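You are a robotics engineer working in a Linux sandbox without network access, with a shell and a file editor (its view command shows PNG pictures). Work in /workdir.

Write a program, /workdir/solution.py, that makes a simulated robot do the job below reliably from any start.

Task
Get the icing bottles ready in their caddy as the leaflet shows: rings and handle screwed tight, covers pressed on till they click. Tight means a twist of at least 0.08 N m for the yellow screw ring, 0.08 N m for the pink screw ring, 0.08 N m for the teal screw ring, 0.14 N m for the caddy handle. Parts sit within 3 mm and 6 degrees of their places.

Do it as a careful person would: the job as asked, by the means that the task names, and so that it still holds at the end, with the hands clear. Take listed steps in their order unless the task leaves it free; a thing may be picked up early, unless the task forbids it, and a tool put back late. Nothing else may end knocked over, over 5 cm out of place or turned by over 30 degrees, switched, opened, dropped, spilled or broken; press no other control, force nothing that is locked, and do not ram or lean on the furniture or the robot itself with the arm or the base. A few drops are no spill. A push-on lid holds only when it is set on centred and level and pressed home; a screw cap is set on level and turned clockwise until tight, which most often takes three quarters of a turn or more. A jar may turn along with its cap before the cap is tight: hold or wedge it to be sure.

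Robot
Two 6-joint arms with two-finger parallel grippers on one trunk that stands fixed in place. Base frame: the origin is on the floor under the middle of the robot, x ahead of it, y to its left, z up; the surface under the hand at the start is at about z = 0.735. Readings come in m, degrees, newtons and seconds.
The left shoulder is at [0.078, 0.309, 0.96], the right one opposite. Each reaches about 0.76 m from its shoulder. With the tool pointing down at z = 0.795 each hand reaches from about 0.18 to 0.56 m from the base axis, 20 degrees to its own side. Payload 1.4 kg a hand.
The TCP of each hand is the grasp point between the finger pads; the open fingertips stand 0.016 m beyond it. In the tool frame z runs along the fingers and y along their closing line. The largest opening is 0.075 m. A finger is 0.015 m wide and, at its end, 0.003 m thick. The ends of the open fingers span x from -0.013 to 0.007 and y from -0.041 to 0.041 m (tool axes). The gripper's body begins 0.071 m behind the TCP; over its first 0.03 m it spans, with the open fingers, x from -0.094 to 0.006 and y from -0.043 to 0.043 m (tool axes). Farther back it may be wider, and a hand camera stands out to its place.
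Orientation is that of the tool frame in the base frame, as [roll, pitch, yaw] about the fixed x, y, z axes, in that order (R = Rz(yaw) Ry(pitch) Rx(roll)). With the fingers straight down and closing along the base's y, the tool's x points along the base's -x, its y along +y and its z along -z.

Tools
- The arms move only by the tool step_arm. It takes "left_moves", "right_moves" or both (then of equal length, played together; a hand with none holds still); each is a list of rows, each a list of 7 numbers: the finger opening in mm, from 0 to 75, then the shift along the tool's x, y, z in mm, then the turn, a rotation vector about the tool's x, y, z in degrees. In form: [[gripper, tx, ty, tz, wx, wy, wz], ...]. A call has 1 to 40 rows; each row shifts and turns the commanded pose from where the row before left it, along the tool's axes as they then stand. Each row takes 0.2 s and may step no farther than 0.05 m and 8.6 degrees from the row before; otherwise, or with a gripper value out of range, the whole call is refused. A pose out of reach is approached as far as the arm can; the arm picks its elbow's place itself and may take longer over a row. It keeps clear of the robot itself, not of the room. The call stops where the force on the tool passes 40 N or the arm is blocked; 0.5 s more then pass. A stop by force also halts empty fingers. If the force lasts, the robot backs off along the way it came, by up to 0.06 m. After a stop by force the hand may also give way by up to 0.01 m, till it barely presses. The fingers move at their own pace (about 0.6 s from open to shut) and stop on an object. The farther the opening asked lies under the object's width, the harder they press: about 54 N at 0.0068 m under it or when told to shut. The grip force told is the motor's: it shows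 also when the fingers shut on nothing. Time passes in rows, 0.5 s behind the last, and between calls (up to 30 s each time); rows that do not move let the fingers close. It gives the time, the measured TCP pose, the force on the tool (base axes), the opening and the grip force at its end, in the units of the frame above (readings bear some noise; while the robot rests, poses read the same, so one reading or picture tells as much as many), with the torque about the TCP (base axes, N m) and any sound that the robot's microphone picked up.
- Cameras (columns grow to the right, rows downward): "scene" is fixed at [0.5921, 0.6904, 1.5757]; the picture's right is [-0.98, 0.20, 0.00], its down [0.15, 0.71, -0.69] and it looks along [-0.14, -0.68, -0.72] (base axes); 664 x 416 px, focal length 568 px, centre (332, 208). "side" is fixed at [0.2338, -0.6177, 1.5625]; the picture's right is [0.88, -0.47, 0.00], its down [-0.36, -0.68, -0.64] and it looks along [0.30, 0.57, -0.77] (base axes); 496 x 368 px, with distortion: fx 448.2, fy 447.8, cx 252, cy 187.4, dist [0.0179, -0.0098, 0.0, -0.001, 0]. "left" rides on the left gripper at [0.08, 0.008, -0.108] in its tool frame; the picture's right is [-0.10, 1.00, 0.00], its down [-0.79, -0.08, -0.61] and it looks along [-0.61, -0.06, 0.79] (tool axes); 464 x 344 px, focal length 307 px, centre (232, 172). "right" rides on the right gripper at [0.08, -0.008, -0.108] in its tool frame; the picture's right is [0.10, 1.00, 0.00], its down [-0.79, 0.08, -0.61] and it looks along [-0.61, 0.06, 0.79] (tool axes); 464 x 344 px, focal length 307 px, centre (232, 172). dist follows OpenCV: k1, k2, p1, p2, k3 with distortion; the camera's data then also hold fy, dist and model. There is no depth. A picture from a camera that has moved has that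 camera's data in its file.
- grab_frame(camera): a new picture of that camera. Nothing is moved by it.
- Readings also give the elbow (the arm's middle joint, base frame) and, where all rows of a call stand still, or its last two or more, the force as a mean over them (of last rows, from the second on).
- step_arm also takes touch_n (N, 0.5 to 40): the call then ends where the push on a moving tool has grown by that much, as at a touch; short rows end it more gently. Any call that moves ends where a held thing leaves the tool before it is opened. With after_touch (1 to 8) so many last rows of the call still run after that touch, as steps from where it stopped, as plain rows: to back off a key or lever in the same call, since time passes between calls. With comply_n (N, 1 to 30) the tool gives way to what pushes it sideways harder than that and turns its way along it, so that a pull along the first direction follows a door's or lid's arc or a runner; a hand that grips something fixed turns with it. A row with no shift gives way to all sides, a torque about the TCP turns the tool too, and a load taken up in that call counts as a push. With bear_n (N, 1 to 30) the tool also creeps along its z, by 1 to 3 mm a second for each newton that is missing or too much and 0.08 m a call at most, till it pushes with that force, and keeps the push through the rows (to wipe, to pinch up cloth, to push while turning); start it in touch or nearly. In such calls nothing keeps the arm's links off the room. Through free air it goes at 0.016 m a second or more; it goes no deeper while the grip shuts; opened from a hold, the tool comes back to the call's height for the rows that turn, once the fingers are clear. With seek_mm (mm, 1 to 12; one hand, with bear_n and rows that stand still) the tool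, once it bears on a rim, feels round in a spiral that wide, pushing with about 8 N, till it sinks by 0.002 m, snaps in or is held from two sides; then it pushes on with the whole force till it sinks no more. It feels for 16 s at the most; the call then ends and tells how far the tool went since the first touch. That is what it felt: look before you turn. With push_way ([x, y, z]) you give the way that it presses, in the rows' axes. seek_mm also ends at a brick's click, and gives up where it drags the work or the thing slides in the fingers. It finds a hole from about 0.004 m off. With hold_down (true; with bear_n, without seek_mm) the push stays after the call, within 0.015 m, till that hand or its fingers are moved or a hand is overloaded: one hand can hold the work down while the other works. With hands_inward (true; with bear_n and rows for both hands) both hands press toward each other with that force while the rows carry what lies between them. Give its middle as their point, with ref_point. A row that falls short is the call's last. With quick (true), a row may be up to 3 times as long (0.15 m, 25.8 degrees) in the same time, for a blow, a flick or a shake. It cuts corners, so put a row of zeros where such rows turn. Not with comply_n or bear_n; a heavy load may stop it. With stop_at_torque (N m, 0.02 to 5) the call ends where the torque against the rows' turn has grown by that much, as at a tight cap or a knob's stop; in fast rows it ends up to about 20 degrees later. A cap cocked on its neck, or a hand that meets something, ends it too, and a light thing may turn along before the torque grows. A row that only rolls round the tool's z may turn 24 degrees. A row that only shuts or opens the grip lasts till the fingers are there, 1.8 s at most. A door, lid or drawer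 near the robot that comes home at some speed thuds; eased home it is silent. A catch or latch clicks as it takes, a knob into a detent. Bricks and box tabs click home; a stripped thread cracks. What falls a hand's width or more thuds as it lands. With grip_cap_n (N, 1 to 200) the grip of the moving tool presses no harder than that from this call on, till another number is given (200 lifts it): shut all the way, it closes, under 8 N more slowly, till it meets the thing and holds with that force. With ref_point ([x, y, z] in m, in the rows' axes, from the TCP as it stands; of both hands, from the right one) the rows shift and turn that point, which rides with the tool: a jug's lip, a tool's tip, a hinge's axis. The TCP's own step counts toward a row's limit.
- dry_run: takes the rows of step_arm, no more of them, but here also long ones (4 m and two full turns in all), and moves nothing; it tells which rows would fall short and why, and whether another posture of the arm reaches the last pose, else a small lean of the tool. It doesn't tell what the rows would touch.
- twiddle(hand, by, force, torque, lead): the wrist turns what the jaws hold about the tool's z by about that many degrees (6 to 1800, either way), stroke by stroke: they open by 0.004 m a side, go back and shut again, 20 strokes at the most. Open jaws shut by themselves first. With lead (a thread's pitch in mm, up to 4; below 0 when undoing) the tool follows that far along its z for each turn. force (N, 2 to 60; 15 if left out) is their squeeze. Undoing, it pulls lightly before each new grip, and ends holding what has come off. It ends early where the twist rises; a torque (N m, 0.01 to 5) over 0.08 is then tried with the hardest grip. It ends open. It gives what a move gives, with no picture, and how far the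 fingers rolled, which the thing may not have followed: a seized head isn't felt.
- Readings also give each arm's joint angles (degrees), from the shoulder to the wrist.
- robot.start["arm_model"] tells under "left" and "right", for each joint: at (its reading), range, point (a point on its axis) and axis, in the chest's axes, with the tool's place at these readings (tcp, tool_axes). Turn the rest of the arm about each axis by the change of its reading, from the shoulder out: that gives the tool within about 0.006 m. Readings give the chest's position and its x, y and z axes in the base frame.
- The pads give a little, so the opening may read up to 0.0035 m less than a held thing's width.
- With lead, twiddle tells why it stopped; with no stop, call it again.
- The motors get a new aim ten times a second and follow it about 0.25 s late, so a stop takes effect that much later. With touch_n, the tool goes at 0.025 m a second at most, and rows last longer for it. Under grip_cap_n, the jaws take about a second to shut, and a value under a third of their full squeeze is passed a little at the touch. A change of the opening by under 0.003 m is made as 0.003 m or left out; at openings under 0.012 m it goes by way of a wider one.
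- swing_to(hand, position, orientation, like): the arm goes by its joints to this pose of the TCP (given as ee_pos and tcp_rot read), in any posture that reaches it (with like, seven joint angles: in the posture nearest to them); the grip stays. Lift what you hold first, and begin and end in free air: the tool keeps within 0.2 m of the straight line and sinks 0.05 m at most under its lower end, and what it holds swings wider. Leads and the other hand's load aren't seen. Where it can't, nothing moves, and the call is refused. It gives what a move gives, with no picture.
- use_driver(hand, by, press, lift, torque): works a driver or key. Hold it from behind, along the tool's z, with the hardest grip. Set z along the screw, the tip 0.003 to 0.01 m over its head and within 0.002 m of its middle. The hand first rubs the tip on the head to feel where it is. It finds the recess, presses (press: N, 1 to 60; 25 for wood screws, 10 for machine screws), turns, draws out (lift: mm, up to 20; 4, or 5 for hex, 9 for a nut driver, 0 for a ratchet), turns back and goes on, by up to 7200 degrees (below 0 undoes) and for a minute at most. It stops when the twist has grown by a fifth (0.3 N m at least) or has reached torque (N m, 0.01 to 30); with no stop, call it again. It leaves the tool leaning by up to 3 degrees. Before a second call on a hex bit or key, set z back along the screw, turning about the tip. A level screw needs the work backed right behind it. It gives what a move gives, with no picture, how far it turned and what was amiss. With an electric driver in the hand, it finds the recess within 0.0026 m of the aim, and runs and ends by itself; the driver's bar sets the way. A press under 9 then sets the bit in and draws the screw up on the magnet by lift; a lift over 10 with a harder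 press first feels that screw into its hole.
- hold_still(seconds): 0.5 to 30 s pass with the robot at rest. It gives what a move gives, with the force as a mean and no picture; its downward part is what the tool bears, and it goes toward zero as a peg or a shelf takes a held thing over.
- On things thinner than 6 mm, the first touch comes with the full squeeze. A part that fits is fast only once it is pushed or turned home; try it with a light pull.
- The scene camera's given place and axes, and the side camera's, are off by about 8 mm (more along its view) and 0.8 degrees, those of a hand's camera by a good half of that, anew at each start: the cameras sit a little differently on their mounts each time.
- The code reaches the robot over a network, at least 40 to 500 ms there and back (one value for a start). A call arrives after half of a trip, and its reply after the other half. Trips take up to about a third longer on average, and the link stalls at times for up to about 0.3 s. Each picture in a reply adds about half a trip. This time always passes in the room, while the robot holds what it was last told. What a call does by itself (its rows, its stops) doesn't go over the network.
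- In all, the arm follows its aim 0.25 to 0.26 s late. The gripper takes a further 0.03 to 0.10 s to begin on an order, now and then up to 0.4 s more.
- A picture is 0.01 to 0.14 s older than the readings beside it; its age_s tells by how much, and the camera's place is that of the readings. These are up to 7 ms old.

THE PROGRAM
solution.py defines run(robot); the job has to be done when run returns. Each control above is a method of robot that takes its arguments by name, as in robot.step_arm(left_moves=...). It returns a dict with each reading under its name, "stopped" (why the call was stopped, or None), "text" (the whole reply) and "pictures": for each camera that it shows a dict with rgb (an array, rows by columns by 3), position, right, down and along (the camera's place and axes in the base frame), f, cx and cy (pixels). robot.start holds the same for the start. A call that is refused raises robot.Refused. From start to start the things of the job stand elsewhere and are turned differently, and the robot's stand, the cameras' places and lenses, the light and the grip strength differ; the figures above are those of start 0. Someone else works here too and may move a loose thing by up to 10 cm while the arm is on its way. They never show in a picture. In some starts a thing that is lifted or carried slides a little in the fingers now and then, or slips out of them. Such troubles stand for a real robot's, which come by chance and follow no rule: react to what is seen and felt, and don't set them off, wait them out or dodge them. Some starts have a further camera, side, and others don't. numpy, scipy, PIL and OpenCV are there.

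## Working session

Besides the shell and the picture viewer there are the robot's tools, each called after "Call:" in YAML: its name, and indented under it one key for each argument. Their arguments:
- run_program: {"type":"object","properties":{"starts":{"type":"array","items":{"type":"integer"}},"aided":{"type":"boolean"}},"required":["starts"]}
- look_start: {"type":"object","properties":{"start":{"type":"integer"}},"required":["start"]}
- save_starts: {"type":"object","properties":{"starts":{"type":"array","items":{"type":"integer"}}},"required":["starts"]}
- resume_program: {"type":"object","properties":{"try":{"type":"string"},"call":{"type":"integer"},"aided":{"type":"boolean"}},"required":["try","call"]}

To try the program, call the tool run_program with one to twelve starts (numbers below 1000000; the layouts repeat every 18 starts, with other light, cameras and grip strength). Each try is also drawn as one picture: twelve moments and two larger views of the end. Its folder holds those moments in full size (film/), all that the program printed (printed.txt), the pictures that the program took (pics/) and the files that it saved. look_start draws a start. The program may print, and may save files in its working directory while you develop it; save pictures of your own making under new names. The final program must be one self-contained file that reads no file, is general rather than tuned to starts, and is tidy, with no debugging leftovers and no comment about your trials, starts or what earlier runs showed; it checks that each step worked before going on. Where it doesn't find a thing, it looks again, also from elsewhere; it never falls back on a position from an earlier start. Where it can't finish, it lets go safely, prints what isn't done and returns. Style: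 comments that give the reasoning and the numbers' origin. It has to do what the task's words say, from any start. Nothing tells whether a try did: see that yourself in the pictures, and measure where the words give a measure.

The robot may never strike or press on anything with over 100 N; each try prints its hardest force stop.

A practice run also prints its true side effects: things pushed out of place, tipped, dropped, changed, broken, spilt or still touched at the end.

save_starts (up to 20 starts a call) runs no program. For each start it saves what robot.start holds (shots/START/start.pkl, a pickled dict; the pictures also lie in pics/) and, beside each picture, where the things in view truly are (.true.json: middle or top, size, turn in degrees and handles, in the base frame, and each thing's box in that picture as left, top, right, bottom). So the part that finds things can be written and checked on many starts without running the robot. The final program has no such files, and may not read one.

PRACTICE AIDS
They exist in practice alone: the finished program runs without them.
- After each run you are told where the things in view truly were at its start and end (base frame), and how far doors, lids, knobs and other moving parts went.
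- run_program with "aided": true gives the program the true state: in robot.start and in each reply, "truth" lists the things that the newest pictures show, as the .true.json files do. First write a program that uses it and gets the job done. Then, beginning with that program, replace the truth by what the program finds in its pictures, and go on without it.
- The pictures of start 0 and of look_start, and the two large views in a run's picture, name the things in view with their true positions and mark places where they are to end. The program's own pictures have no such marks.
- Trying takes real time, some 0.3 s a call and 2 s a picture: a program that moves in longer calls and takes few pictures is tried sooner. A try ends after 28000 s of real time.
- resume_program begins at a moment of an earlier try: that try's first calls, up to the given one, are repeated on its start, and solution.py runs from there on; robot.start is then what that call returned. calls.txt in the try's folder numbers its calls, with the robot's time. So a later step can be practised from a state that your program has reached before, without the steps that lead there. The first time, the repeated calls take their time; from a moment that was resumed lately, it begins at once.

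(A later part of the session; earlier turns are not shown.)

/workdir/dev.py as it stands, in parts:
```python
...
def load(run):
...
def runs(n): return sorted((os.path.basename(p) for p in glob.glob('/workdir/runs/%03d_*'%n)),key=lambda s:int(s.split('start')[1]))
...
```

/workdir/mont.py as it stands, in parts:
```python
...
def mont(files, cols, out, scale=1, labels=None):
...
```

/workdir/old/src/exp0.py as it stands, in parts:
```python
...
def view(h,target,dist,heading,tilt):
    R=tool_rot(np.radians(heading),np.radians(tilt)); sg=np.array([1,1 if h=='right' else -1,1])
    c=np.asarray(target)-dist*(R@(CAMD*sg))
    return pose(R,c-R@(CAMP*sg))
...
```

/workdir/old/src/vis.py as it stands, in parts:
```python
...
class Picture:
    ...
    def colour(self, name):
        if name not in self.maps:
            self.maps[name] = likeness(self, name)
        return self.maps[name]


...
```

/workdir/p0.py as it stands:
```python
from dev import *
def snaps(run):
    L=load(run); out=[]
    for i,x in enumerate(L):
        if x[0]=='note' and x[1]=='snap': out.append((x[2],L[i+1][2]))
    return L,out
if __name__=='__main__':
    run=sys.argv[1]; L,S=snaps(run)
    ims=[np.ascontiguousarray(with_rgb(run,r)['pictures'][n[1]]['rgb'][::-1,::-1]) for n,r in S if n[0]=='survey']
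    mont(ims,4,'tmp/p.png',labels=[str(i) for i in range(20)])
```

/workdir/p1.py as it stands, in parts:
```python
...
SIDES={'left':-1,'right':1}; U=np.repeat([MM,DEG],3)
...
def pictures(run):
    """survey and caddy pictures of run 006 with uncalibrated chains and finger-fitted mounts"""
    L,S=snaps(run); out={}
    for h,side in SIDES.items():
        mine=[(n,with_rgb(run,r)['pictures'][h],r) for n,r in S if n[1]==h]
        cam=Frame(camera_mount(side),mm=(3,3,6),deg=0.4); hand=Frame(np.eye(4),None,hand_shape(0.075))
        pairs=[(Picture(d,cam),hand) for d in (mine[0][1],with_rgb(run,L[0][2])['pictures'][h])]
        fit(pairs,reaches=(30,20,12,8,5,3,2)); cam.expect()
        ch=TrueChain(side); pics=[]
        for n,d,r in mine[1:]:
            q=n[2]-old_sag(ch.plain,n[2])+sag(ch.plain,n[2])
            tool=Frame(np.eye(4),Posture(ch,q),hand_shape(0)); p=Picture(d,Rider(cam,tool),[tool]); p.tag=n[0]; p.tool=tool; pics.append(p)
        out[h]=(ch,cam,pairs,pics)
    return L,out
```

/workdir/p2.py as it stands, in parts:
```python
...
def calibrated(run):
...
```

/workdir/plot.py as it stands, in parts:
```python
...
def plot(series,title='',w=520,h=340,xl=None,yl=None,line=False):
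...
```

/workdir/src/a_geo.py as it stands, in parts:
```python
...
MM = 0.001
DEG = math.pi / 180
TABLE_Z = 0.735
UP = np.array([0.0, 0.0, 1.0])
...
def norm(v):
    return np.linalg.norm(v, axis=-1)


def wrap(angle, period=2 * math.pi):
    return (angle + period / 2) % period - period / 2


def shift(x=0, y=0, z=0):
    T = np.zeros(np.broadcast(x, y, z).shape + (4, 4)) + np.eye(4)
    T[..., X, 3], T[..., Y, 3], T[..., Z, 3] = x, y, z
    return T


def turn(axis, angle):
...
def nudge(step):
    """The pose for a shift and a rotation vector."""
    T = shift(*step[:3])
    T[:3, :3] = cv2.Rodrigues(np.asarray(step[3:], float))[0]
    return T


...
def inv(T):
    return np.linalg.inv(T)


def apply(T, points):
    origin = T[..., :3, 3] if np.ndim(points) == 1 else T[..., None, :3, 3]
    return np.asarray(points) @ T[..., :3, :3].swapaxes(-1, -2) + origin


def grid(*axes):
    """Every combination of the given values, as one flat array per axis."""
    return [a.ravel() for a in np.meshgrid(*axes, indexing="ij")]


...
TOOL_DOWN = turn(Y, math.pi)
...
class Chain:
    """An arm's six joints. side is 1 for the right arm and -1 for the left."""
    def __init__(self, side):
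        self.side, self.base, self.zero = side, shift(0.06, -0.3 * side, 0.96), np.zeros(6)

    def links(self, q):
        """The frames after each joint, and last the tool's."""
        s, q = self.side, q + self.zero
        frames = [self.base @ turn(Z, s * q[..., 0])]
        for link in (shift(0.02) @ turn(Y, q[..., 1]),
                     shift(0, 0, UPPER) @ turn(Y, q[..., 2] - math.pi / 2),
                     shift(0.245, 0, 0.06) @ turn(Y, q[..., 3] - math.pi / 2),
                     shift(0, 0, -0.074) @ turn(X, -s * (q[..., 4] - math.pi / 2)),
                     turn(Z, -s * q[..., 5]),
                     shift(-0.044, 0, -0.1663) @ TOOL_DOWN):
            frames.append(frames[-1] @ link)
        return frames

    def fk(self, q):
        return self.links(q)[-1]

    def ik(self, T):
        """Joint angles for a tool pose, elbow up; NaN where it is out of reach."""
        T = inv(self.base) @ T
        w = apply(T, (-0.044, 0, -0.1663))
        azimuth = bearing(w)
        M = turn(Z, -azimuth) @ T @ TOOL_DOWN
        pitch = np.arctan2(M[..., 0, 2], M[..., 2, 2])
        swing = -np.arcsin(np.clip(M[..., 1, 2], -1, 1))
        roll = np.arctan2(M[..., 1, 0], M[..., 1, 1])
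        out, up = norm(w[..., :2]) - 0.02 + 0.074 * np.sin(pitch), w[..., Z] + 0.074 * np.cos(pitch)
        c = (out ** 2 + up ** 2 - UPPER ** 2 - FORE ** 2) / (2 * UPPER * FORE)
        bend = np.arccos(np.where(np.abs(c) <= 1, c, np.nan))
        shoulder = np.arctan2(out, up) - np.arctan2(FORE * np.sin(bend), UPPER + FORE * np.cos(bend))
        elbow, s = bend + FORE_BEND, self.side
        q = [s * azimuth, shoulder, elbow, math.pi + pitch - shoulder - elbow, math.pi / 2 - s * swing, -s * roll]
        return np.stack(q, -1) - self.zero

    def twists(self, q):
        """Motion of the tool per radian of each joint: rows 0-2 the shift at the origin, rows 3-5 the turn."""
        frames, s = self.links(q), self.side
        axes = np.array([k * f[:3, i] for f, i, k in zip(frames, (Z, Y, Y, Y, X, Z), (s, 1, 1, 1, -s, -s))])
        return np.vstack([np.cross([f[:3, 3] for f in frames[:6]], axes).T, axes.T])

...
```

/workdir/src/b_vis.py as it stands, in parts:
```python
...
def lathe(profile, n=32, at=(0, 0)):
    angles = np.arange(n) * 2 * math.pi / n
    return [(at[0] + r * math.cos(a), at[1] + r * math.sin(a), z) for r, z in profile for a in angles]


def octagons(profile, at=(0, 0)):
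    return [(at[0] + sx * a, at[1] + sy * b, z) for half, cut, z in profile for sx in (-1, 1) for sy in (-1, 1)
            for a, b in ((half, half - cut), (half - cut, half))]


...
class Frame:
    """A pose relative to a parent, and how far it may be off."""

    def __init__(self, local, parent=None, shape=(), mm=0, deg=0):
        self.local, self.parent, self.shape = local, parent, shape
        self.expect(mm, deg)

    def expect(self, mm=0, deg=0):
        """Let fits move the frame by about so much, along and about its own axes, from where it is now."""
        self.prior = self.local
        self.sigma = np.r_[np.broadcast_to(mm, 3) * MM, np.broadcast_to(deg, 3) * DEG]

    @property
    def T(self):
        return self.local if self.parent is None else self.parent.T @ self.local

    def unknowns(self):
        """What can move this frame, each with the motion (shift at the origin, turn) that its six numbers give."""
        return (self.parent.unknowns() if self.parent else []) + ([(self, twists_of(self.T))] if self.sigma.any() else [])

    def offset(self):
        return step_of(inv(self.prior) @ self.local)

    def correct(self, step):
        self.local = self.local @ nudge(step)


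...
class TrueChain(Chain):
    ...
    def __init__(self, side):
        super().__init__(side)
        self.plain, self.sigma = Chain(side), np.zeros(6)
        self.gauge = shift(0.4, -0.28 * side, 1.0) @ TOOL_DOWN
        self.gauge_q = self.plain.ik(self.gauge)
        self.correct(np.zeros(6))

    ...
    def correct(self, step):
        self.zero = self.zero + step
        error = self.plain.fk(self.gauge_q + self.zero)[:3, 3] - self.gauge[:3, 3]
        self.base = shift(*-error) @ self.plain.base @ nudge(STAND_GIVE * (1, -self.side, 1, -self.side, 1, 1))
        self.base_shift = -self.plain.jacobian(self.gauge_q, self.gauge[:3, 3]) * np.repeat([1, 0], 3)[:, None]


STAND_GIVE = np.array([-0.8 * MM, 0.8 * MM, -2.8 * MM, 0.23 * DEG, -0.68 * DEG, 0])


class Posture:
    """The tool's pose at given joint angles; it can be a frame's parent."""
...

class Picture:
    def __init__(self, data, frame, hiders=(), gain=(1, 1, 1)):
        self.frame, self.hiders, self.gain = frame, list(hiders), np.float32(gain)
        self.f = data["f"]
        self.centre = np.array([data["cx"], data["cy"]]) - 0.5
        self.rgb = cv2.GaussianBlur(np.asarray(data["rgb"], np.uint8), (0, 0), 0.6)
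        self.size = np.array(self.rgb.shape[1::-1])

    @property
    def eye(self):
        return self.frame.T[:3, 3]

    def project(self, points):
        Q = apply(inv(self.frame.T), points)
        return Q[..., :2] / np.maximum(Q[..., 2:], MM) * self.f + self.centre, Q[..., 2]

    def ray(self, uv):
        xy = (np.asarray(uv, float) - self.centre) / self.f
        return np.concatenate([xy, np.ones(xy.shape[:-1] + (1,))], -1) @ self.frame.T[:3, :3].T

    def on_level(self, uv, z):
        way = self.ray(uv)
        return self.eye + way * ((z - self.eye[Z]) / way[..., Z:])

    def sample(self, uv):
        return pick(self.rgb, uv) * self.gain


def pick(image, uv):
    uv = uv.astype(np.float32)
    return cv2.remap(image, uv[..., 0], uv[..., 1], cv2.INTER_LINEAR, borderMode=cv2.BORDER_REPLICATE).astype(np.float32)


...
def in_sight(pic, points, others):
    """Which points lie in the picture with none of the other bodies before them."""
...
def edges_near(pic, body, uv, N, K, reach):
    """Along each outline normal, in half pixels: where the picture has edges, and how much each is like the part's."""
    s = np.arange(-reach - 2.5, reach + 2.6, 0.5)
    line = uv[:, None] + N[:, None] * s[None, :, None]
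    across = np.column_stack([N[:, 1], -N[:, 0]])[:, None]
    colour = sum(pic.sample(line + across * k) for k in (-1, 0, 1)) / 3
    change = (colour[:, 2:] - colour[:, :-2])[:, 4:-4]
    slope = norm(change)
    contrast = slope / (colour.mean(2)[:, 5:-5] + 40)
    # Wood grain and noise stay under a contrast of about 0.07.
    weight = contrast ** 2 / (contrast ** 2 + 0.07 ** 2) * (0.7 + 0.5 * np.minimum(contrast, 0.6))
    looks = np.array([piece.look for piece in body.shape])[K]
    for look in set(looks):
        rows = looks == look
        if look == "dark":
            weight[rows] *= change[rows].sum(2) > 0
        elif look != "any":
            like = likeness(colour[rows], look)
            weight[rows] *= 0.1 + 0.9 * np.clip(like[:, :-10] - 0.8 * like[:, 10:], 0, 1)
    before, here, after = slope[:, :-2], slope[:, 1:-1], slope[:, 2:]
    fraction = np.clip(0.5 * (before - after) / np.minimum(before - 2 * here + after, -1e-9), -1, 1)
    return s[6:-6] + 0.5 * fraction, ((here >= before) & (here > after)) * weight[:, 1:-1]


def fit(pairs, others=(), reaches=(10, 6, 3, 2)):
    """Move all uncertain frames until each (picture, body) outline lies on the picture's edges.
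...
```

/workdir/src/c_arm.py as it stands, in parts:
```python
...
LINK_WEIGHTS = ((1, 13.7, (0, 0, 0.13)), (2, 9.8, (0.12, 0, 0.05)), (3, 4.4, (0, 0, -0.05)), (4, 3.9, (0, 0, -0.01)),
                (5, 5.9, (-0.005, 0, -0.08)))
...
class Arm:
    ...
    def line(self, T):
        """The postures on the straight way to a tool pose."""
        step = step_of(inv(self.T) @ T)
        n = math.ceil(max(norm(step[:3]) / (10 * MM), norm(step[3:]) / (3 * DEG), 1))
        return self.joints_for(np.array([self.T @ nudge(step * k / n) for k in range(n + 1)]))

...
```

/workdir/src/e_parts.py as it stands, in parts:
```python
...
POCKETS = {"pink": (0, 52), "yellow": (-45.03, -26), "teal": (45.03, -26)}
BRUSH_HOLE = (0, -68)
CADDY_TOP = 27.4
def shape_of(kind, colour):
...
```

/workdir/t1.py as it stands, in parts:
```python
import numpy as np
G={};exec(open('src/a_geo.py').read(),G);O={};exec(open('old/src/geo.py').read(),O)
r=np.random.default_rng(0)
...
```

```bash
cd /workdir; cat > p4.py <<'E'
from p1 import *
D=pickle.load(open('tmp/seen2.pkl','rb'))
def grav(ch,q,k,c):
    fr,tw=ch.links(q),ch.twists(q); t=np.zeros(6); t[:k+1]=(tw.T@np.r_[-UP,np.cross(apply(fr[k],c),-UP)])[:k+1]; return t
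pre=[]
for run,h,M,rows in D:
    L=load(run); tv=[x[2] for x in L if x[0]=='note' and x[1]=='travel' and x[2][0]==h]; ch=Chain(SIDES[h])
    W=[];Q=[]
    for r in rows:
        t=min(tv,key=lambda t:np.abs(t[3]-r[0]).max()); W.append(t[4]); Q.append(t[3])
    Q=np.array(Q); W=np.array(W); idx=np.concatenate([np.full(len(r[2]),i) for i,r in enumerate(rows)])
    TQ=np.array([sum(w*grav(ch,q,k,c) for k,w,c in LINK_WEIGHTS) for q in Q])
    EX=np.array([[grav(ch,q,5,(0.05,0,0))-grav(ch,q,5,(0,0,0)),grav(ch,q,5,(0,0.05*SIDES[h],0))-grav(ch,q,5,(0,0,0))] for q in Q])
    wt=np.concatenate([np.full(len(r[2]),3/np.sqrt(len(r[2])+40)) for r in rows])
    pre.append((h,M,Q,W,TQ,EX,idx,wt,*[np.vstack([r[k] for r in rows]) for k in(2,3,4)],[r[5] for r in rows]))
print(np.vstack([p[4] for p in pre]).std(0),np.vstack([p[4] for p in pre]).mean(0))
sig=np.array([.7,.6,1,2,2,2.5, .3,.3,.6,.2,.2,.2, .7,.7,.7])
TERMS=dict(gauge=np.array([.02,.02,.02]),base=np.array([2,2,2,.3,.3]),tool=np.array([2,2,2,.3]),sag=np.array([.1,.2,.5,.5,1]),play=np.full(6,.15),gsign=np.full(5,.3),ex=np.array([2,2,2.]),gain=np.full(6,1.),off=np.array([.5,.5,.5]),sin=np.full(12,0.3))
def solve(names):
    cs=np.concatenate([TERMS[k] for k in names]); cuts=np.cumsum([len(TERMS[k]) for k in names])[:-1]
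    def one(p,c,x,full=False):
        h,M,Q,W,TQ,EX,idx,wt,X3,N,uv,tags=p; v=x*sig; side=SIDES[h]; s=-side; ch=Chain(side); C={k:TERMS[k]*0 for k in TERMS}; C.update(zip(names,np.split(c*cs,cuts)))
        g=shift(*((0.4,0.28,1.0)+C['gauge'])*(1,s,1))@TOOL_DOWN; e=ch.fk(ch.ik(g)+v[:6]*DEG)[:3,3]-g[:3,3]
        d=v[:6]+TQ*np.r_[0,C['sag']]-W*C['play']+np.tanh(TQ/[1,.3,.3,.05,.05,.03])*np.r_[0,C['gsign']]+(Q-np.radians([10,30,80,60,90,0]))/DEG*C['gain']/100+np.r_[0,C['off'],0,0]
        d=d+EX[:,0]*np.r_[0,0,0,C['ex']]+np.sin(Q)*C['sin'][:6]+np.cos(Q)*C['sin'][6:]
        ch.base=shift(*(v[12:]*MM-e))@ch.base@nudge(np.r_[C['base'],0]*(1,s,1,s,1,1)*U)
        T=ch.fk(Q+d*DEG)@nudge(np.r_[C['tool'][:3],0,C['tool'][3],0]*U)@M@shift(0,0,0.12)@nudge(v[6:12]*U)@shift(0,0,-0.12)
        I=inv(T)[idx]; cc=np.einsum('nij,nj->ni',I[:,:3,:3],X3)+I[:,:3,3]; e=((cc[:,:2]/cc[:,2:]*306.9+(231.5,171.5)-uv)*N).sum(1)
        if full: return [(t,np.sqrt(np.mean(e[idx==i]**2))) for i,t in enumerate(tags)]
        return np.r_[e*wt,x*0.7]
    n=len(cs); c=np.zeros(n); Xs=np.zeros((len(pre),len(sig)))
    for it in range(3):
        H=np.eye(n)*0.5; g=-c*0.5; keep=[]
        for p,x in zip(pre,Xs):
            r=one(p,c,x); A=np.array([(one(p,c+d*1e-3,x)-r)/1e-3 for d in np.eye(n)]).T; B=np.array([(one(p,c,x+d*1e-3)-r)/1e-3 for d in np.eye(len(sig))]).T
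            Bi=np.linalg.pinv(B); Ap=A-B@(Bi@A); H+=Ap.T@Ap; g-=Ap.T@r; keep.append((Bi@r,Bi@A))
        dc=np.linalg.solve(H,g); c+=dc
        for x,(a,b) in zip(Xs,keep): x-=a+b@dc
    R=sum([one(p,c,x,True) for p,x in zip(pre,Xs)],[]); rms=lambda t:np.sqrt(np.mean([r**2 for tt,r in R if tt==t])).round(3)
    print(names,'survey',rms('survey'),'caddy',rms('caddy'),'max',max(r for _,r in R).round(1)); print('    ',{k:v.round(3).tolist() for k,v in zip(names,np.split(c*cs,cuts))}); print('     mean',(Xs*sig).mean(0)[:6].round(2),'sd',(Xs*sig).std(0).round(2))
b=['gauge','base','tool','sag','play']
for extra in ([],['gsign'],['gain'],['ex','off'],['gsign','gain','ex','off','sin']): solve(b+extra)
E
time python3 p4.py
```

```text
[0.    1.917 0.325 0.31  0.163 0.001] [ 0.     8.816  4.999  0.213 -0.003  0.   ]
['gauge', 'base', 'tool', 'sag', 'play'] survey 0.573 caddy 0.415 max 2.9
     {'gauge': [-0.007, 0.011, -0.03], 'base': [1.044, -0.414, -1.647, 0.223, -0.73], 'tool': [0.11, 0.196, -2.711, -0.022], 'sag': [0.066, 0.083, 0.344, 0.144, -0.083], 'play': [0.186, 0.081, 0.014, 0.037, 0.134, 0.077]}
     mean [-0.25 -0.23 -0.34  0.72 -0.59  0.19] sd [0.34 0.2  0.67 1.57 1.16 2.32 0.09 0.12 0.27 0.07 0.05 0.04 0.48 0.44 0.39]
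['gauge', 'base', 'tool', 'sag', 'play', 'gsign'] survey 0.554 caddy 0.393 max 2.9
     {'gauge': [-0.005, 0.011, -0.03], 'base': [0.619, -0.393, -2.937, 0.207, -0.716], 'tool': [0.046, 0.248, -2.199, -0.035], 'sag': [0.066, 0.088, 0.267, -0.173, -0.03], 'play': [0.18, 0.081, 0.012, 0.042, 0.116, 0.081], 'gsign': [-0.236, -0.158, 0.056, 0.112, -0.09]}
     mean [-0.21 -0.1  -0.14  0.73 -0.58  0.22] sd [0.34 0.19 0.67 1.54 1.16 2.32 0.08 0.11 0.28 0.07 0.05 0.04 0.48 0.45 0.38]
['gauge', 'base', 'tool', 'sag', 'play', 'gain'] survey 0.547 caddy 0.402 max 3.0
     {'gauge': [-0.006, 0.011, -0.029], 'base': [1.82, -0.426, -1.783, 0.23, -0.691], 'tool': [0.23, 0.219, -2.473, -0.107], 'sag': [0.053, 0.095, 0.506, -1.341, 0.039], 'play': [0.186, 0.083, 0.012, 0.037, 0.133, 0.114], 'gain': [-0.138, -0.313, -0.231, 0.386, -1.311, 0.105]}
     mean [-0.22 -0.05  0.06  0.09 -0.59  0.2 ] sd [0.34 0.2  0.67 1.56 1.16 2.31 0.08 0.12 0.26 0.06 0.05 0.04 0.46 0.44 0.39]
['gauge', 'base', 'tool', 'sag', 'play', 'ex', 'off'] survey 0.552 caddy 0.395 max 3.0
     {'gauge': [-0.005, 0.011, -0.028], 'base': [1.261, -0.616, -4.093, 0.246, -0.648], 'tool': [0.217, 0.248, -2.596, -0.115], 'sag': [0.067, 0.05, 0.391, 0.196, -0.046], 'play': [0.181, 0.089, 0.016, 0.036, 0.125, 0.085], 'ex': [-0.982, 1.371, 0.313], 'off': [-0.326, -0.082, 0.309]}
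     mean [-0.25 -0.1  -0.1   0.57 -0.6   0.18] sd [0.35 0.2  0.66 1.55 1.16 2.32 0.08 0.12 0.27 0.06 0.04 0.04 0.48 0.44 0.39]
['gauge', 'base', 'tool', 'sag', 'play', 'gsign', 'gain', 'ex', 'off', 'sin'] survey 0.527 caddy 0.372 max 3.0
     {'gauge': [-0.005, 0.012, -0.029], 'base': [1.74, -0.717, -2.3, 0.212, -0.7], 'tool': [0.237, 0.229, -1.955, -0.127], 'sag': [-0.001, 0.102, 0.682, -0.07, 0.025], 'play': [0.183, 0.081, 0.009, 0.04, 0.124, 0.089], 'gsign': [0.076, -0.053, 0.002, 0.089, 0.075], 'gain': [0.245, 0.722, -0.759, 0.468, 0.185, 0.101], 'ex': [-0.757, 0.785, -0.17], 'off': [0.167, -0.147, -0.207], 'sin': [-0.261, 0.005, 0.151, 0.3, -0.256, -0.043, -0.137, 0.196, -0.443, 0.07, 0.099, -0.001]}
     mean [-0.04 -0.03 -0.02  0.26 -0.34  0.21] sd [0.34 0.2  0.66 1.54 1.16 2.32 0.07 0.11 0.27 0.07 0.04 0.04 0.47 0.43 0.4 ]
real	0m8.998s
user	0m8.897s
sys	0m0.096s
```

```bash
cd /workdir; python3 - <<'E'
s=open('src/a_geo.py').read()
s=s.replace("self.side, self.base, self.zero = side, shift(0.06, -0.3 * side, 0.96), np.zeros(6)","self.side, self.base, self.zero = side, shift(0.06, -0.3 * side, 0.96), np.zeros(6)\n        self.tcp = np.array([-0.044, 0, -0.1663])")
s=s.replace("shift(-0.044, 0, -0.1663) @ TOOL_DOWN","shift(*self.tcp) @ TOOL_DOWN").replace("apply(T, (-0.044, 0, -0.1663))","apply(T, self.tcp)")
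open('src/a_geo.py','w').write(s)
s=open('src/b_vis.py').read()
s=s.replace("self.gauge = shift(0.4, -0.28 * side, 1.0) @ TOOL_DOWN","self.tcp = self.tcp + (0, 0, 2.7 * MM)\n        self.stand = self.base @ nudge([MM, 0.4 * MM * side, -1.6 * MM, -0.22 * DEG * side, -0.73 * DEG, 0])\n        self.gauge = shift(0.393, -0.291 * side, 0.97) @ TOOL_DOWN")
s=s.replace("shift(*-error) @ self.plain.base @ nudge(STAND_GIVE * (1, -self.side, 1, -self.side, 1, 1))","shift(*-error) @ self.stand")
s=s.replace("STAND_GIVE = np.array([-0.8 * MM, 0.8 * MM, -2.8 * MM, 0.23 * DEG, -0.68 * DEG, 0])\n\n\n","")
open('src/b_vis.py','w').write(s)
E
sed -i 's/^SAG = .*/SAG = np.radians([0, 0.066, 0.083, 0.344, 0.14, 0])/; s/^PLAY = .*/PLAY = np.radians([0.185, 0.08, 0.015, 0.04, 0.135, 0.08])/' src/c_arm.py
cat > p5.py <<'E'
from p2 import *
from plot import plot
C={k:[] for k in('table','yellow','pink','teal','cover','caddy','blue')}; T=[]
for run in runs(6):
    L,out,parts,info=calibrated(run)
    for h,(ch,cam,pairs,pics) in out.items():
        mine={k:[] for k in C}; meds=[]
        for p in pics:
            def take(P,k,others=()):
                P=np.array(P); ok=in_sight(p,P,list(others)+p.hiders)
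                if ok.any(): c=p.sample(p.project(P[ok])[0][None])[0]; mine[k].append(c); return c
            bx=[q for q in parts if q.kind=='brush'][0].centre
            x,y=grid(np.arange(-0.1,0.33,0.02)+bx[0],np.arange(-0.6,0.06,0.02)+bx[1]); P=np.column_stack([x,y,x*0+TABLE_Z])
            far=np.min([norm(P[:,:2]-q.centre[:2])-(0.1 if q.kind in('caddy','handle','brush') else 0.03) for q in parts],0)>0.01
            c=take(P[far],'table',parts)
            if c is not None and len(c)>20: meds.append(np.median(c,0))
            for q in parts:
                rest=[o for o in parts if o is not q]
                if q.kind=='bottle': take(apply(q.T,np.array([(a,b,z) for a in(-12,12) for b in(-12,12) for z in(15,35,55)])*MM),q.colour,rest)
                if q.kind=='ring': take(apply(q.T,np.array(lathe([(12.8,16)],6))*MM),q.colour,rest)
                if q.kind=='cover': take([q.centre+(0,0,0.009)],'cover',rest)
                if q.kind=='caddy': take(apply(q.T,np.array(lathe([(86,27)],12))*MM),'caddy',rest)
                if q.kind=='brush': take([np.r_[q.centre[:2],TABLE_Z+z] for z in(0.05,0.06)],'blue',rest)
        ref=np.median(np.vstack(mine['table']),0); T.append(ref); m=np.array(meds)
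        print(run[9:],h[0],ref.round(0),(m/ref).min(0).round(2),(m/ref).max(0).round(2))
        for k in C:
            if mine[k]: C[k].append(np.vstack(mine[k])/ref*(200,165,115))
C={k:np.vstack(v) for k,v in C.items()}; pickle.dump(C,open('tmp/colours.pkl','wb'))
F={}
for k,c in C.items():
    c=c[np.random.permutation(len(c))[:700]]; l=np.log(c+8); F[k]=np.column_stack([l[:,0]-l[:,1],l[:,1]-l[:,2],np.log(c.max(1)+8)]); print(k,np.median(c,0).round(),np.percentile(F[k],[3,50,97],axis=0).T.round(2).tolist())
mont([plot([(f[:,0],f[:,1]) for f in F.values()],'r/g vs g/b',700,600),plot([(f[:,2],f[:,1]) for f in F.values()],'max vs g/b',700,600)],2,'tmp/p.png')
E
python3 p5.py
```

```text
0 l [219. 186. 141.] [0.89 0.88 0.86] [1.11 1.15 1.17]
0 r [181. 156. 116.] [0.92 0.92 0.91] [1.17 1.17 1.22]
2 l [225. 198. 141.] [0.94 0.92 0.9 ] [1.13 1.14 1.14]
2 r [207. 172. 117.] [0.92 0.91 0.91] [1.11 1.13 1.21]
4 l [223. 184. 131.] [0.93 0.91 0.9 ] [1.14 1.22 1.28]
4 r [187. 156. 110.] [0.93 0.93 0.92] [1.13 1.14 1.17]
5 l [246. 208. 151.] [0.88 0.86 0.85] [1.04 1.15 1.19]
5 r [199. 166. 121.] [0.89 0.89 0.87] [1.16 1.17 1.22]
6 l [222. 200. 153.] [0.78 0.76 0.75] [1.13 1.15 1.18]
6 r [189. 167. 124.] [0.89 0.9  0.9 ] [1.15 1.17 1.23]
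9 l [230. 200. 150.] [0.83 0.82 0.79] [1.08 1.08 1.12]
9 r [181. 153. 111.] [0.9  0.9  0.87] [1.16 1.16 1.16]
11 l [234. 192. 144.] [0.9  0.87 0.84] [1.07 1.09 1.1 ]
11 r [178. 148. 104.] [0.85 0.84 0.83] [1.16 1.18 1.23]
12 l [238. 195. 139.] [0.87 0.84 0.82] [1.07 1.22 1.33]
12 r [205. 177. 130.] [0.91 0.9  0.88] [1.14 1.15 1.18]
14 l [226. 192. 138.] [0.88 0.84 0.82] [1.12 1.16 1.17]
14 r [200. 157. 105.] [0.92 0.91 0.9 ] [1.17 1.2  1.28]
15 l [208. 174. 128.] [0.87 0.85 0.83] [1.16 1.22 1.27]
15 r [186. 154. 110.] [0.9  0.89 0.87] [1.16 1.17 1.2 ]
16 l [212. 177. 129.] [0.89 0.88 0.84] [1.09 1.08 1.1 ]
16 r [191. 162. 118.] [0.93 0.93 0.92] [1.13 1.13 1.14]
17 l [211. 178. 132.] [0.9  0.88 0.89] [1.08 1.1  1.14]
17 r [186. 152. 109.] [0.95 0.93 0.92] [1.06 1.05 1.09]
table [200. 165. 115.] [[0.06, 0.18, 0.23], [0.12, 0.34, 0.39], [5.04, 5.34, 5.49]]
yellow [196. 165.  40.] [[0.03, 0.17, 0.22], [0.41, 1.25, 1.57], [5.03, 5.32, 5.57]]
pink [190. 108. 110.] [[0.13, 0.55, 0.62], [-0.08, -0.01, 0.15], [4.93, 5.29, 5.54]]
teal [ 64. 138. 117.] [[-0.94, -0.68, 0.01], [0.08, 0.16, 0.24], [4.53, 4.98, 5.36]]
cover [228. 223. 207.] [[-0.0, 0.02, 0.07], [0.02, 0.07, 0.12], [5.31, 5.46, 5.63]]
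caddy [131.  97.  67.] [[0.21, 0.29, 0.33], [0.23, 0.33, 0.39], [4.68, 4.94, 5.15]]
blue [48. 70. 85.] [[-0.42, -0.35, 0.19], [-0.22, -0.19, 0.26], [4.25, 4.54, 4.79]]
```

View /workdir/tmp/p.png

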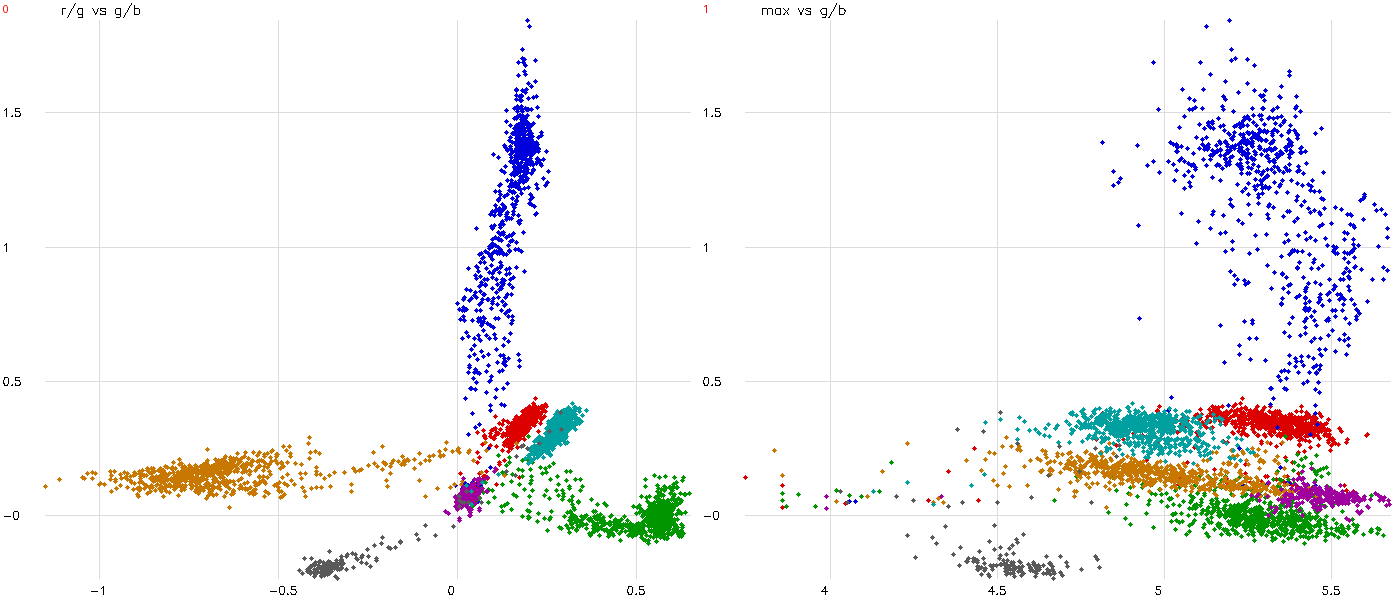

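```bash
cd /workdir; python3 - <<'E'
s=open('src/b_vis.py').read()
a=s.index('class Picture:'); b=s.index('    @property\n    def eye')
s=s[:a]+'''# Colours are told by a = ln(red/green), b = ln(green/blue), by how red a wood is (a - 0.71 b) and by ln(brightness), once
# the picture is balanced so that the table reads TABLE_COLOUR. The ranges enclose pixels sampled from each material.
TABLE_COLOUR = np.array([200.0, 165.0, 115.0])
ANY = (-9, 9)
COLOURS = {
    "table": ((0.06, 0.3), (0.235, 0.5), (-0.15, -0.005), (4.6, 9)),
    "brown": ((0.15, 0.45), (0.16, 0.5), (0, 0.2), (3.4, 5.35)),
    "yellow": ((-0.05, 0.32), (0.6, 9), ANY, (4, 9)),
    "pink": ((0.28, 9), (-0.2, 0.19), (0.2, 9), (4.3, 9)),
    "teal": ((-9, -0.25), (-0.02, 0.4), ANY, (3.6, 9)),
    "blue": ((-9, -0.12), (-0.6, -0.06), ANY, (3.4, 9)),
    "white": ((-0.08, 0.11), (-0.08, 0.19), ANY, (4.75, 9)),
    "grey": ((-0.1, 0.2), (-0.12, 0.255), ANY, (4.1, 9)),
}


def ramp(value, low, high):
    return np.clip((value - low) / (high - low), 0, 1)


def tones(rgb):
    red, green, blue = np.moveaxis(np.log(rgb + 8), -1, 0)
    return red - green, green - blue, red - 1.71 * green + 0.71 * blue, np.maximum(np.maximum(red, green), blue)


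def likeness(tone, look):
    like = 1.0
    for value, (low, high), soft in zip(tone, COLOURS[look], (0.03, 0.03, 0.02, 0.12)):
        like = like * ramp(np.minimum(value - low, high - value), -soft, soft)
    return like


def white_balance(pictures):
    """The gains that give the table, the commonest bright orange in the pictures, its known hue."""
    rgb = np.vstack([pic.rgb[::4, ::4].reshape(-1, 3) for pic in pictures]).astype(np.float32)
    a, b, _, bright = tones(rgb)
    wood = (np.abs(a - 0.18) < 0.13) & (np.abs(b - 0.35) < 0.14) & (bright > 5.05) & (rgb.max(1) < 250)
    gain = TABLE_COLOUR / np.median(rgb[wood], 0) if wood.sum() > 500 else np.ones(3)
    return gain / gain.mean()


class Picture:
    def __init__(self, data, frame, hiders=(), gain=(1, 1, 1)):
        self.frame, self.hiders, self.gain, self.maps = frame, list(hiders), np.float32(gain), {}
        self.f = data["f"]
        self.centre = np.array([data["cx"], data["cy"]]) - 0.5
        self.rgb = cv2.GaussianBlur(np.asarray(data["rgb"], np.uint8), (0, 0), 0.6)
        self.size = np.array(self.rgb.shape[1::-1])

    def map(self, look):
        """For each pixel, 0 to 255: how much it is of a colour, an "edge", or a dark "spot"."""
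        if look not in self.maps:
            rgb = self.rgb * self.gain
            shade = np.log(rgb.mean(2) + 25)
            if look == "edge":
                like = ramp(np.hypot(*np.gradient(cv2.GaussianBlur(shade, (0, 0), 1.0))), 0.015, 0.09)
            elif look == "spot":
                like = ramp(cv2.morphologyEx(shade, cv2.MORPH_BLACKHAT, np.ones((11, 11))), 0.12, 0.36)
            else:
                like = likeness(tones(cv2.GaussianBlur(rgb, (0, 0), 0.6)), look)
            self.maps[look] = (255 * like).astype(np.uint8)
        return self.maps[look]

'''+s[b:]
s=s.replace("likeness(colour[rows], look)","likeness(tones(colour[rows]), look)")
open('src/b_vis.py','w').write(s)
E
sed -i "/^if 'likeness' not in G/d" p1.py
python3 - <<'E'
import re
s=open('/workdir/p1.py').read()
s=s.replace("        out[h]=(ch,cam,pairs,pics)","        g=white_balance(pics[:6])\n        for p in pics: p.gain=np.float32(g)\n        out[h]=(ch,cam,pairs,pics)")
open('/workdir/p1.py','w').write(s)
E
cat > p6.py <<'E'
from p2 import *
ims=[]
COLS=dict(table=(90,70,40),brown=(160,60,0),yellow=(255,255,0),pink=(255,80,160),teal=(0,220,180),blue=(0,60,255),grey=(110,110,110),white=(145,145,145),spot=(255,0,0))
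for run,h,k in (('006_start0','left',1),('006_start6','right',3),('006_start14','right',3),('006_start15','right',4)):
    L,out=pictures(run); p=out[h][3][k]; print(p.gain)
    im=sum(p.map(l)[...,None]/255.*np.array(c) for l,c in COLS.items()).clip(0,255).astype('uint8')
    ims+=[np.ascontiguousarray(p.rgb[::-1,::-1]),np.ascontiguousarray(im[::-1,::-1])]
mont(ims,4,'tmp/p.png')
E
python3 p6.py
```

```text
[1.048 1.015 0.936]
[1.083 1.003 0.914]
[0.973 1.009 1.017]
[1.028 1.018 0.954]
```

View /workdir/tmp/p.png

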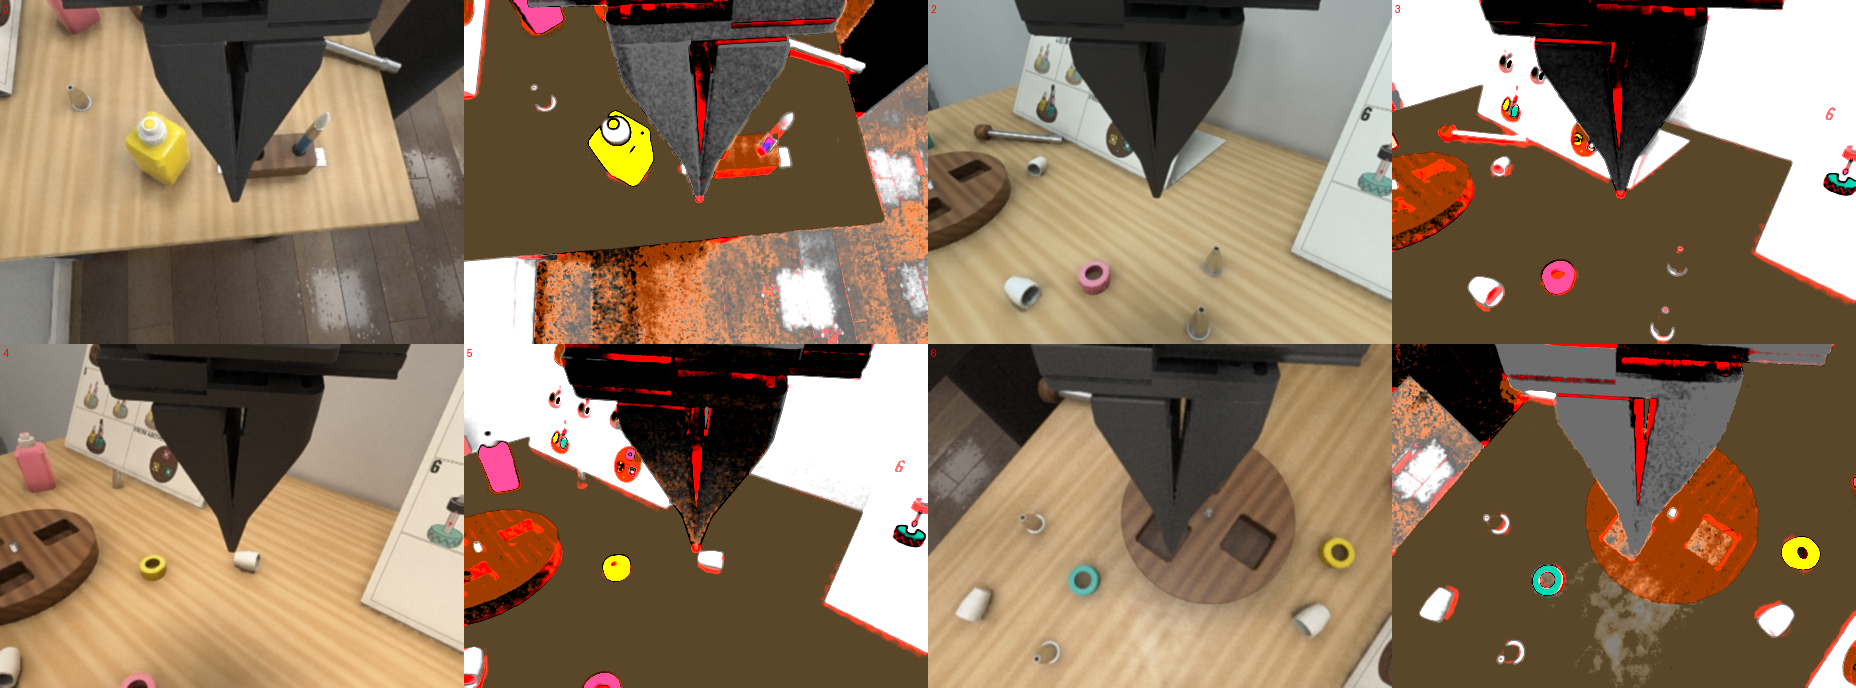

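```bash
cd /workdir; cat >> src/e_parts.py <<'E'


def lying(height, tilt):
    return shift(0, 0, height * MM) @ turn(Y, tilt * DEG)


# The ways each kind can rest on the table, the usual one first, with the turn about the vertical after which it looks the same.
STANDING = np.eye(4)
RESTS = {
    "caddy": [(STANDING, 360)],
    "bottle": [(STANDING, 90), (lying(22, 90), 360)],
    "nozzle": [(STANDING, 0), (lying(10.7, 98.5), 360)],
    "ring": [(STANDING, 0), (lying(16, 180), 0), (lying(16.2, 90), 360)],
    "cover": [(lying(12.06, 97), 360), (STANDING, 0)],
    "handle": [(lying(7.9, 87.3), 360)],
    "brush": [(shift(0, 0, 5 * MM), 0), (lying(5.5, 90), 360)],
}


def marks_of(kind, colour):
    """Points on a part and what a picture shows there. The first group's patch of colour is what betrays the part."""
    marks = {
        "caddy": [("brown", lathe([(88, CADDY_TOP), (88, 4)], 10)), ("edge", lathe([(6.4, CADDY_TOP)], 6, BRUSH_HOLE)),
                  ("edge", [(x + a, y + b, CADDY_TOP) for x, y in POCKETS.values() for s in (-22.8, 22.8) for t in (-14, 0, 14)
                            for a, b in ((s, t), (t, s))])],
        "bottle": [(colour, octagons([(19.5, 4, 3), (19.5, 4, 70)])), ("white", lathe([(9, 90)], 4))],
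        "nozzle": [("grey", lathe([(10, 0.8)], 10)), ("spot", [(0, 0, 33.5)])],
        "ring": [(colour, lathe([(14, 2), (14, 14)], 8))],
        "cover": [("white", lathe([(9.8, 4), (9.8, 13), (6, 28)], 6))],
        "handle": [("brown", lathe([(11.5, 143), (11.5, 157)], 6)), ("grey", lathe([(3, z) for z in range(4, 135, 16)], 2))],
        "brush": [("blue", lathe([(3, 36), (3, 50), (3, 63)], 4)), ("grey", lathe([(2, 75), (2, 95)], 3))],
    }[kind]
    return [(look, np.array(points, float) * MM) for look, points in marks]


class Part(Frame):
    """One thing of the job. Its parent is a spot on the table, the tool that holds it or the part it sits on."""

    def __init__(self, kind, colour=None):
        super().__init__(np.eye(4), None, shape_of(kind, colour))
        self.kind, self.colour, self.marks = kind, colour, marks_of(kind, colour)
        self.name = f"{colour} {kind}" if colour else kind
        self.corners = np.vstack([piece.corners for piece in self.shape])
        self.length = self.corners[:, Z].max()

    @property
    def middle(self):
        return apply(self.T, UP * self.length / 2)

    def lay(self, spot, rest, mm=4.0):
        """Let it rest at a spot on the table, where fits may slide it and, unless it is round, turn it."""
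        self.rest = rest
        self.local, period = RESTS[self.kind][rest]
        self.parent = Frame(spot, mm=(mm, mm, 0.3), deg=(0, 0, 2 * mm * (period > 0)))
        self.expect()
        return self
E
cat > src/f_find.py <<'E'
# ---------------------------------------------------------------- finding parts in pictures

WORK_AREA = np.array([(0.12, -0.62), (0.86, 0.62)])


def marks_seen(pic, part, poses):
    """For each of many poses, 0 to 1: how well the picture bears out the part's marks."""
    groups = []
    for look, points in part.marks:
        uv = pic.project(apply(poses, points))[0]
        like = pick(pic.map(look), uv) / 255 * ((uv > 0) & (uv < pic.size - 1)).all(-1)
        groups.append(like.mean(1))
    return np.mean(groups, 0)


def patches(pic, part, rest):
    """Places on the table where a patch in the picture has the colour and about the size of the part."""
    look, points = part.marks[0]
    points = apply(RESTS[part.kind][rest][0], points)
    mask = cv2.morphologyEx((pic.map(look) > 128).astype(np.uint8), cv2.MORPH_CLOSE, np.ones((3, 3)))
    _, _, stats, centres = cv2.connectedComponentsWithStats(mask)
    for (_, _, wide, high, area), uv in zip(stats[1:], centres[1:]):
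        place = pic.on_level(uv, TABLE_Z + points[:, Z].mean())
        depth = pic.project(place)[1]
        if area < 5 or not 0 < depth < 0.7 or (place[:2] < WORK_AREA[0]).any() or (place[:2] > WORK_AREA[1]).any():
            continue
        span = norm(points[:, None] - points).max() * pic.f / depth
        if 0.4 * span < max(wide, high) < 2.2 * span + 4 and in_sight(pic, place[None], pic.hiders).all():
            yield place


def guesses(pic, part, rest, place):
    """The few spots near a place where the part's marks fit best, turned in clearly different ways."""
    local, period = RESTS[part.kind][rest]
    points = apply(local, part.marks[0][1])
    radius = norm(points - points.mean(0)).max()
    far = max(norm(apply(local, marks) - points.mean(0))[:, :2 if False else None].max() if False else
              norm((apply(local, marks) - points.mean(0))[:, :2]).max() for _, marks in part.marks)
    steps = np.linspace(-1, 1, 13) * (0.006 + 0.2 * radius)
    yaws = np.arange(0, period * DEG + 1e-6, min(15 * DEG, 0.005 / far))
    x, y, yaw = grid(place[X] + steps, place[Y] + steps, yaws)
    spots = shift(x, y, TABLE_Z) @ turn(Z, yaw) @ shift(*-points.mean(0)[:2])
    score = marks_seen(pic, part, spots @ local)
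    for _ in range(3 if period else 1):
        best = score.argmax()
        if score[best] < 0.42:
            return
        yield spots[best]
        score = np.where((np.abs(wrap(yaw - yaw[best], max(period, 1) * DEG)) > max(period, 1) * DEG / 8) & (score > score[best] - 0.15), score, 0)


def proof(part, pairs, support):
    """0 to 1: how well the two pictures that show the part best agree with its outline and its marks."""
    each = [(s.mean() * min(1, len(s) / 20) * marks_seen(pic, part, part.T[None])[0]) ** 0.5 if len(s) else 0
            for (pic, _), s in zip(pairs, support)]
    return np.mean(sorted(each)[-2:])


def candidates(pictures, kind, colour, others, rests=(0,)):
    """Every distinct thing in the pictures that might be such a part, as (proof, part), the best first."""
    found, probe = [], Part(kind, colour)
    for pic in pictures:
        for rest in rests:
            for place in patches(pic, probe, rest):
                for spot in guesses(pic, probe, rest, place):
                    part = Part(kind, colour).lay(spot, rest)
                    if any(norm(part.middle - old.middle) < 4 * MM and old.rest == rest and old.T[:3, X if rest == 0 and kind in ("bottle", "caddy") else Z] @ part.T[:3, X if rest == 0 and kind in ("bottle", "caddy") else Z] > 0.97
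                           for _, old in found):
                        continue
                    fit([(pic, part)], others, (6, 3))
                    pairs = [(view, part) for view in pictures if in_sight(view, part.middle[None], view.hiders).all()] or [(pic, part)]
                    found.append((proof(part, pairs, fit(pairs, others, (3, 2))), part))
    distinct = []
    for score, part in sorted(found, key=lambda entry: -entry[0]):
        if all(norm(part.middle - old.middle) > 0.018 for _, old in distinct):
            distinct.append((score, part))
    return distinct
E
python3 - <<'E'
s=open('/workdir/src/f_find.py').read()
a=s.index("    far = max("); b=s.index("    steps = np")
s=s[:a]+"    far = max(norm((apply(local, marks) - points.mean(0))[:, :2]).max() for _, marks in part.marks)\n"+s[b:]
open('/workdir/src/f_find.py','w').write(s)
s=open('/workdir/src/b_vis.py').read()
s=s.replace('''    uv = uv.astype(np.float32)
    return cv2.remap(image, uv[..., 0], uv[..., 1], cv2.INTER_LINEAR, borderMode=cv2.BORDER_REPLICATE).astype(np.float32)''','''    blocks = np.array_split(uv.astype(np.float32), len(uv) // 30000 + 1)
    return np.vstack([cv2.remap(image, block, None, cv2.INTER_LINEAR, borderMode=cv2.BORDER_REPLICATE) for block in blocks]).astype(np.float32)''')
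open('/workdir/src/b_vis.py','w').write(s)
E
cat > p7.py <<'E'
from p2 import *
KINDS=[('caddy',None)]+[('bottle',c) for c in POCKETS]+[('brush',None),('handle',None)]+[('ring',c) for c in POCKETS]+[('cover',None),('nozzle',None)]
for run in runs(6)[int(sys.argv[1])::2]:
    L,out,parts,info=calibrated(run); pics=[p for h in out for p in out[h][3] if p.tag=='survey']; t0=time.time()
    for h in out:
        for p in out[h][3]: p.tool.expect()
    known=[]; line=[]
    for kind,c in KINDS:
        t=time.time(); C=candidates(pics,kind,c,known); T=[q for q in parts if q.kind==kind and q.colour==c]; good=[];bad=[]
        for s,p in C:
            d=min(norm(p.middle[:2]-q.centre[:2]) for q in T)/MM; (good if d<8 else bad).append((s,d,p))
        known+=[p for s,d,p in good]
        line.append('%s%s %s%s|%s'%(kind[:3],(c or ' ')[0],' '.join('%.2f(%.0f)'%g[:2] for g in good),' MISS'*(len(T)-len(good)),'%.2f'%bad[0][0] if bad else ''))
    print(run[9:],'%.0fs'%(time.time()-t0),'  '.join(line))
E
python3 p7.py 0 > tmp/o0 2>&1 & python3 p7.py 1 > tmp/o1 2>&1; wait; cat tmp/o0 tmp/o1
```

```text
0 12s cad  0.54(1)|0.20  botp 0.39(1)|  boty 0.35(1)|  bott 0.40(1)|  bru  0.29(2)|0.19  han  0.55(2)|0.39  rinp 0.76(1)|0.35  riny 0.48(3)|0.24  rint 0.81(1)|0.14  cov  0.73(1) 0.73(1) MISS|0.33  noz  0.51(1) 0.51(1) 0.49(2)|0.37
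4 14s cad  0.70(1)|0.12  botp 0.45(2)|  boty 0.48(1)|  bott 0.56(0)|  bru  0.28(2)|0.17  han  0.58(2)|0.35  rinp 0.40(1)|0.36  riny 0.64(1)|0.13  rint 0.82(2)|  cov  0.81(1) 0.54(1) 0.51(1)|0.33  noz  0.61(2) 0.58(2) 0.42(2)|0.34
6 12s cad  0.57(1)|0.16  botp 0.41(0)|  boty 0.36(2)|  bott 0.40(1)|  bru   MISS|0.20  han  0.41(3)|0.31  rinp 0.51(1)|0.20  riny 0.49(1)|0.24  rint 0.59(0)|0.22  cov  0.54(2) 0.48(1) 0.47(1)|0.50  noz  0.58(1) 0.47(0) 0.35(2)|0.27
11 11s cad  0.57(0)|0.19  botp 0.42(1)|  boty 0.55(1)|  bott 0.40(1)|  bru  0.23(7)|0.31  han  0.55(1)|0.28  rinp 0.71(1)|0.35  riny 0.75(0)|0.14  rint 0.68(2)|0.16  cov  0.58(1) 0.57(1) 0.57(1)|0.42  noz  0.57(1) 0.44(3) MISS|0.48
14 12s cad  0.53(0)|0.18  botp 0.48(1)|  boty 0.40(1)|  bott  MISS|  bru   MISS|0.27  han  0.51(1)|0.38  rinp 0.31(2)|0.21  riny 0.59(1)|0.29  rint 0.80(1)|0.25  cov  0.54(1) 0.51(1) 0.49(1)|0.35  noz  0.46(2) 0.45(1) 0.44(1)|0.43
16 12s cad  0.69(1)|0.20  botp 0.47(2)|  boty 0.42(2)|  bott 0.38(0)|  bru   MISS|0.37  han  0.43(3)|0.35  rinp 0.49(1)|0.32  riny 0.47(0)|0.30  rint 0.60(1)|0.16  cov  0.71(2) 0.56(3) 0.52(1)|0.38  noz  0.37(1) 0.32(2) 0.27(4)|0.33
2 11s cad  0.67(1)|0.11  botp 0.34(2)|  boty 0.45(1)|  bott 0.54(1)|  bru  0.23(8)|0.18  han   MISS|0.36  rinp 0.63(0)|0.28  riny 0.56(1)|0.26  rint 0.66(2)|0.32  cov  0.68(1) 0.54(1) 0.45(6)|0.38  noz  0.60(1) 0.47(0) 0.46(0)|0.33
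5 11s cad  0.56(1)|0.19  botp 0.40(2)|  boty 0.49(1)|  bott 0.34(1)|  bru   MISS|0.24  han  0.47(2)|0.26  rinp 0.51(3)|0.21  riny 0.56(2)|0.32  rint 0.75(1)|0.28  cov  0.69(1) 0.55(3) 0.54(1)|0.41  noz  0.58(1) 0.42(1) 0.39(2)|0.43
9 11s cad  0.50(1)|0.20  botp 0.33(1)|  boty 0.43(2)|  bott 0.52(1)|  bru   MISS|0.23  han  0.41(3)|0.35  rinp 0.61(0)|0.29  riny 0.72(1)|0.23  rint 0.34(0)|0.46  cov  0.66(1) 0.62(1) 0.59(1)|0.41  noz  0.63(1) 0.48(3) 0.46(0)|0.35
12 9s cad  0.44(1)|0.19  botp 0.45(1)|  boty  MISS|  bott 0.58(1)|  bru   MISS|0.26  han  0.49(2)|0.29  rinp 0.49(0)|0.32  riny 0.55(1)|0.28  rint 0.73(1)|0.20  cov  0.72(1) 0.61(1) MISS|0.45  noz  0.63(1) 0.58(0) 0.44(1)|0.36
15 10s cad  0.46(0)|0.15  botp 0.43(1)|0.11  boty  MISS|  bott 0.44(1)|  bru  0.33(0)|0.23  han   MISS|0.32  rinp 0.59(1)|0.29  riny 0.61(1)|0.21  rint 0.52(1)|0.12  cov  0.63(1) 0.55(0) 0.55(1)|0.40  noz  0.52(1) 0.50(2) 0.48(0)|0.34
17 11s cad  0.47(0)|0.22  botp 0.37(3)|  boty 0.63(2)|  bott 0.63(2)|  bru  0.40(6)|0.26  han  0.26(3)|0.37  rinp 0.45(3)|0.12  riny  MISS|0.16  rint 0.41(1)|0.15  cov  0.53(1) 0.47(1) 0.46(2)|0.35  noz  0.38(3) 0.37(1) MISS|0.29
```

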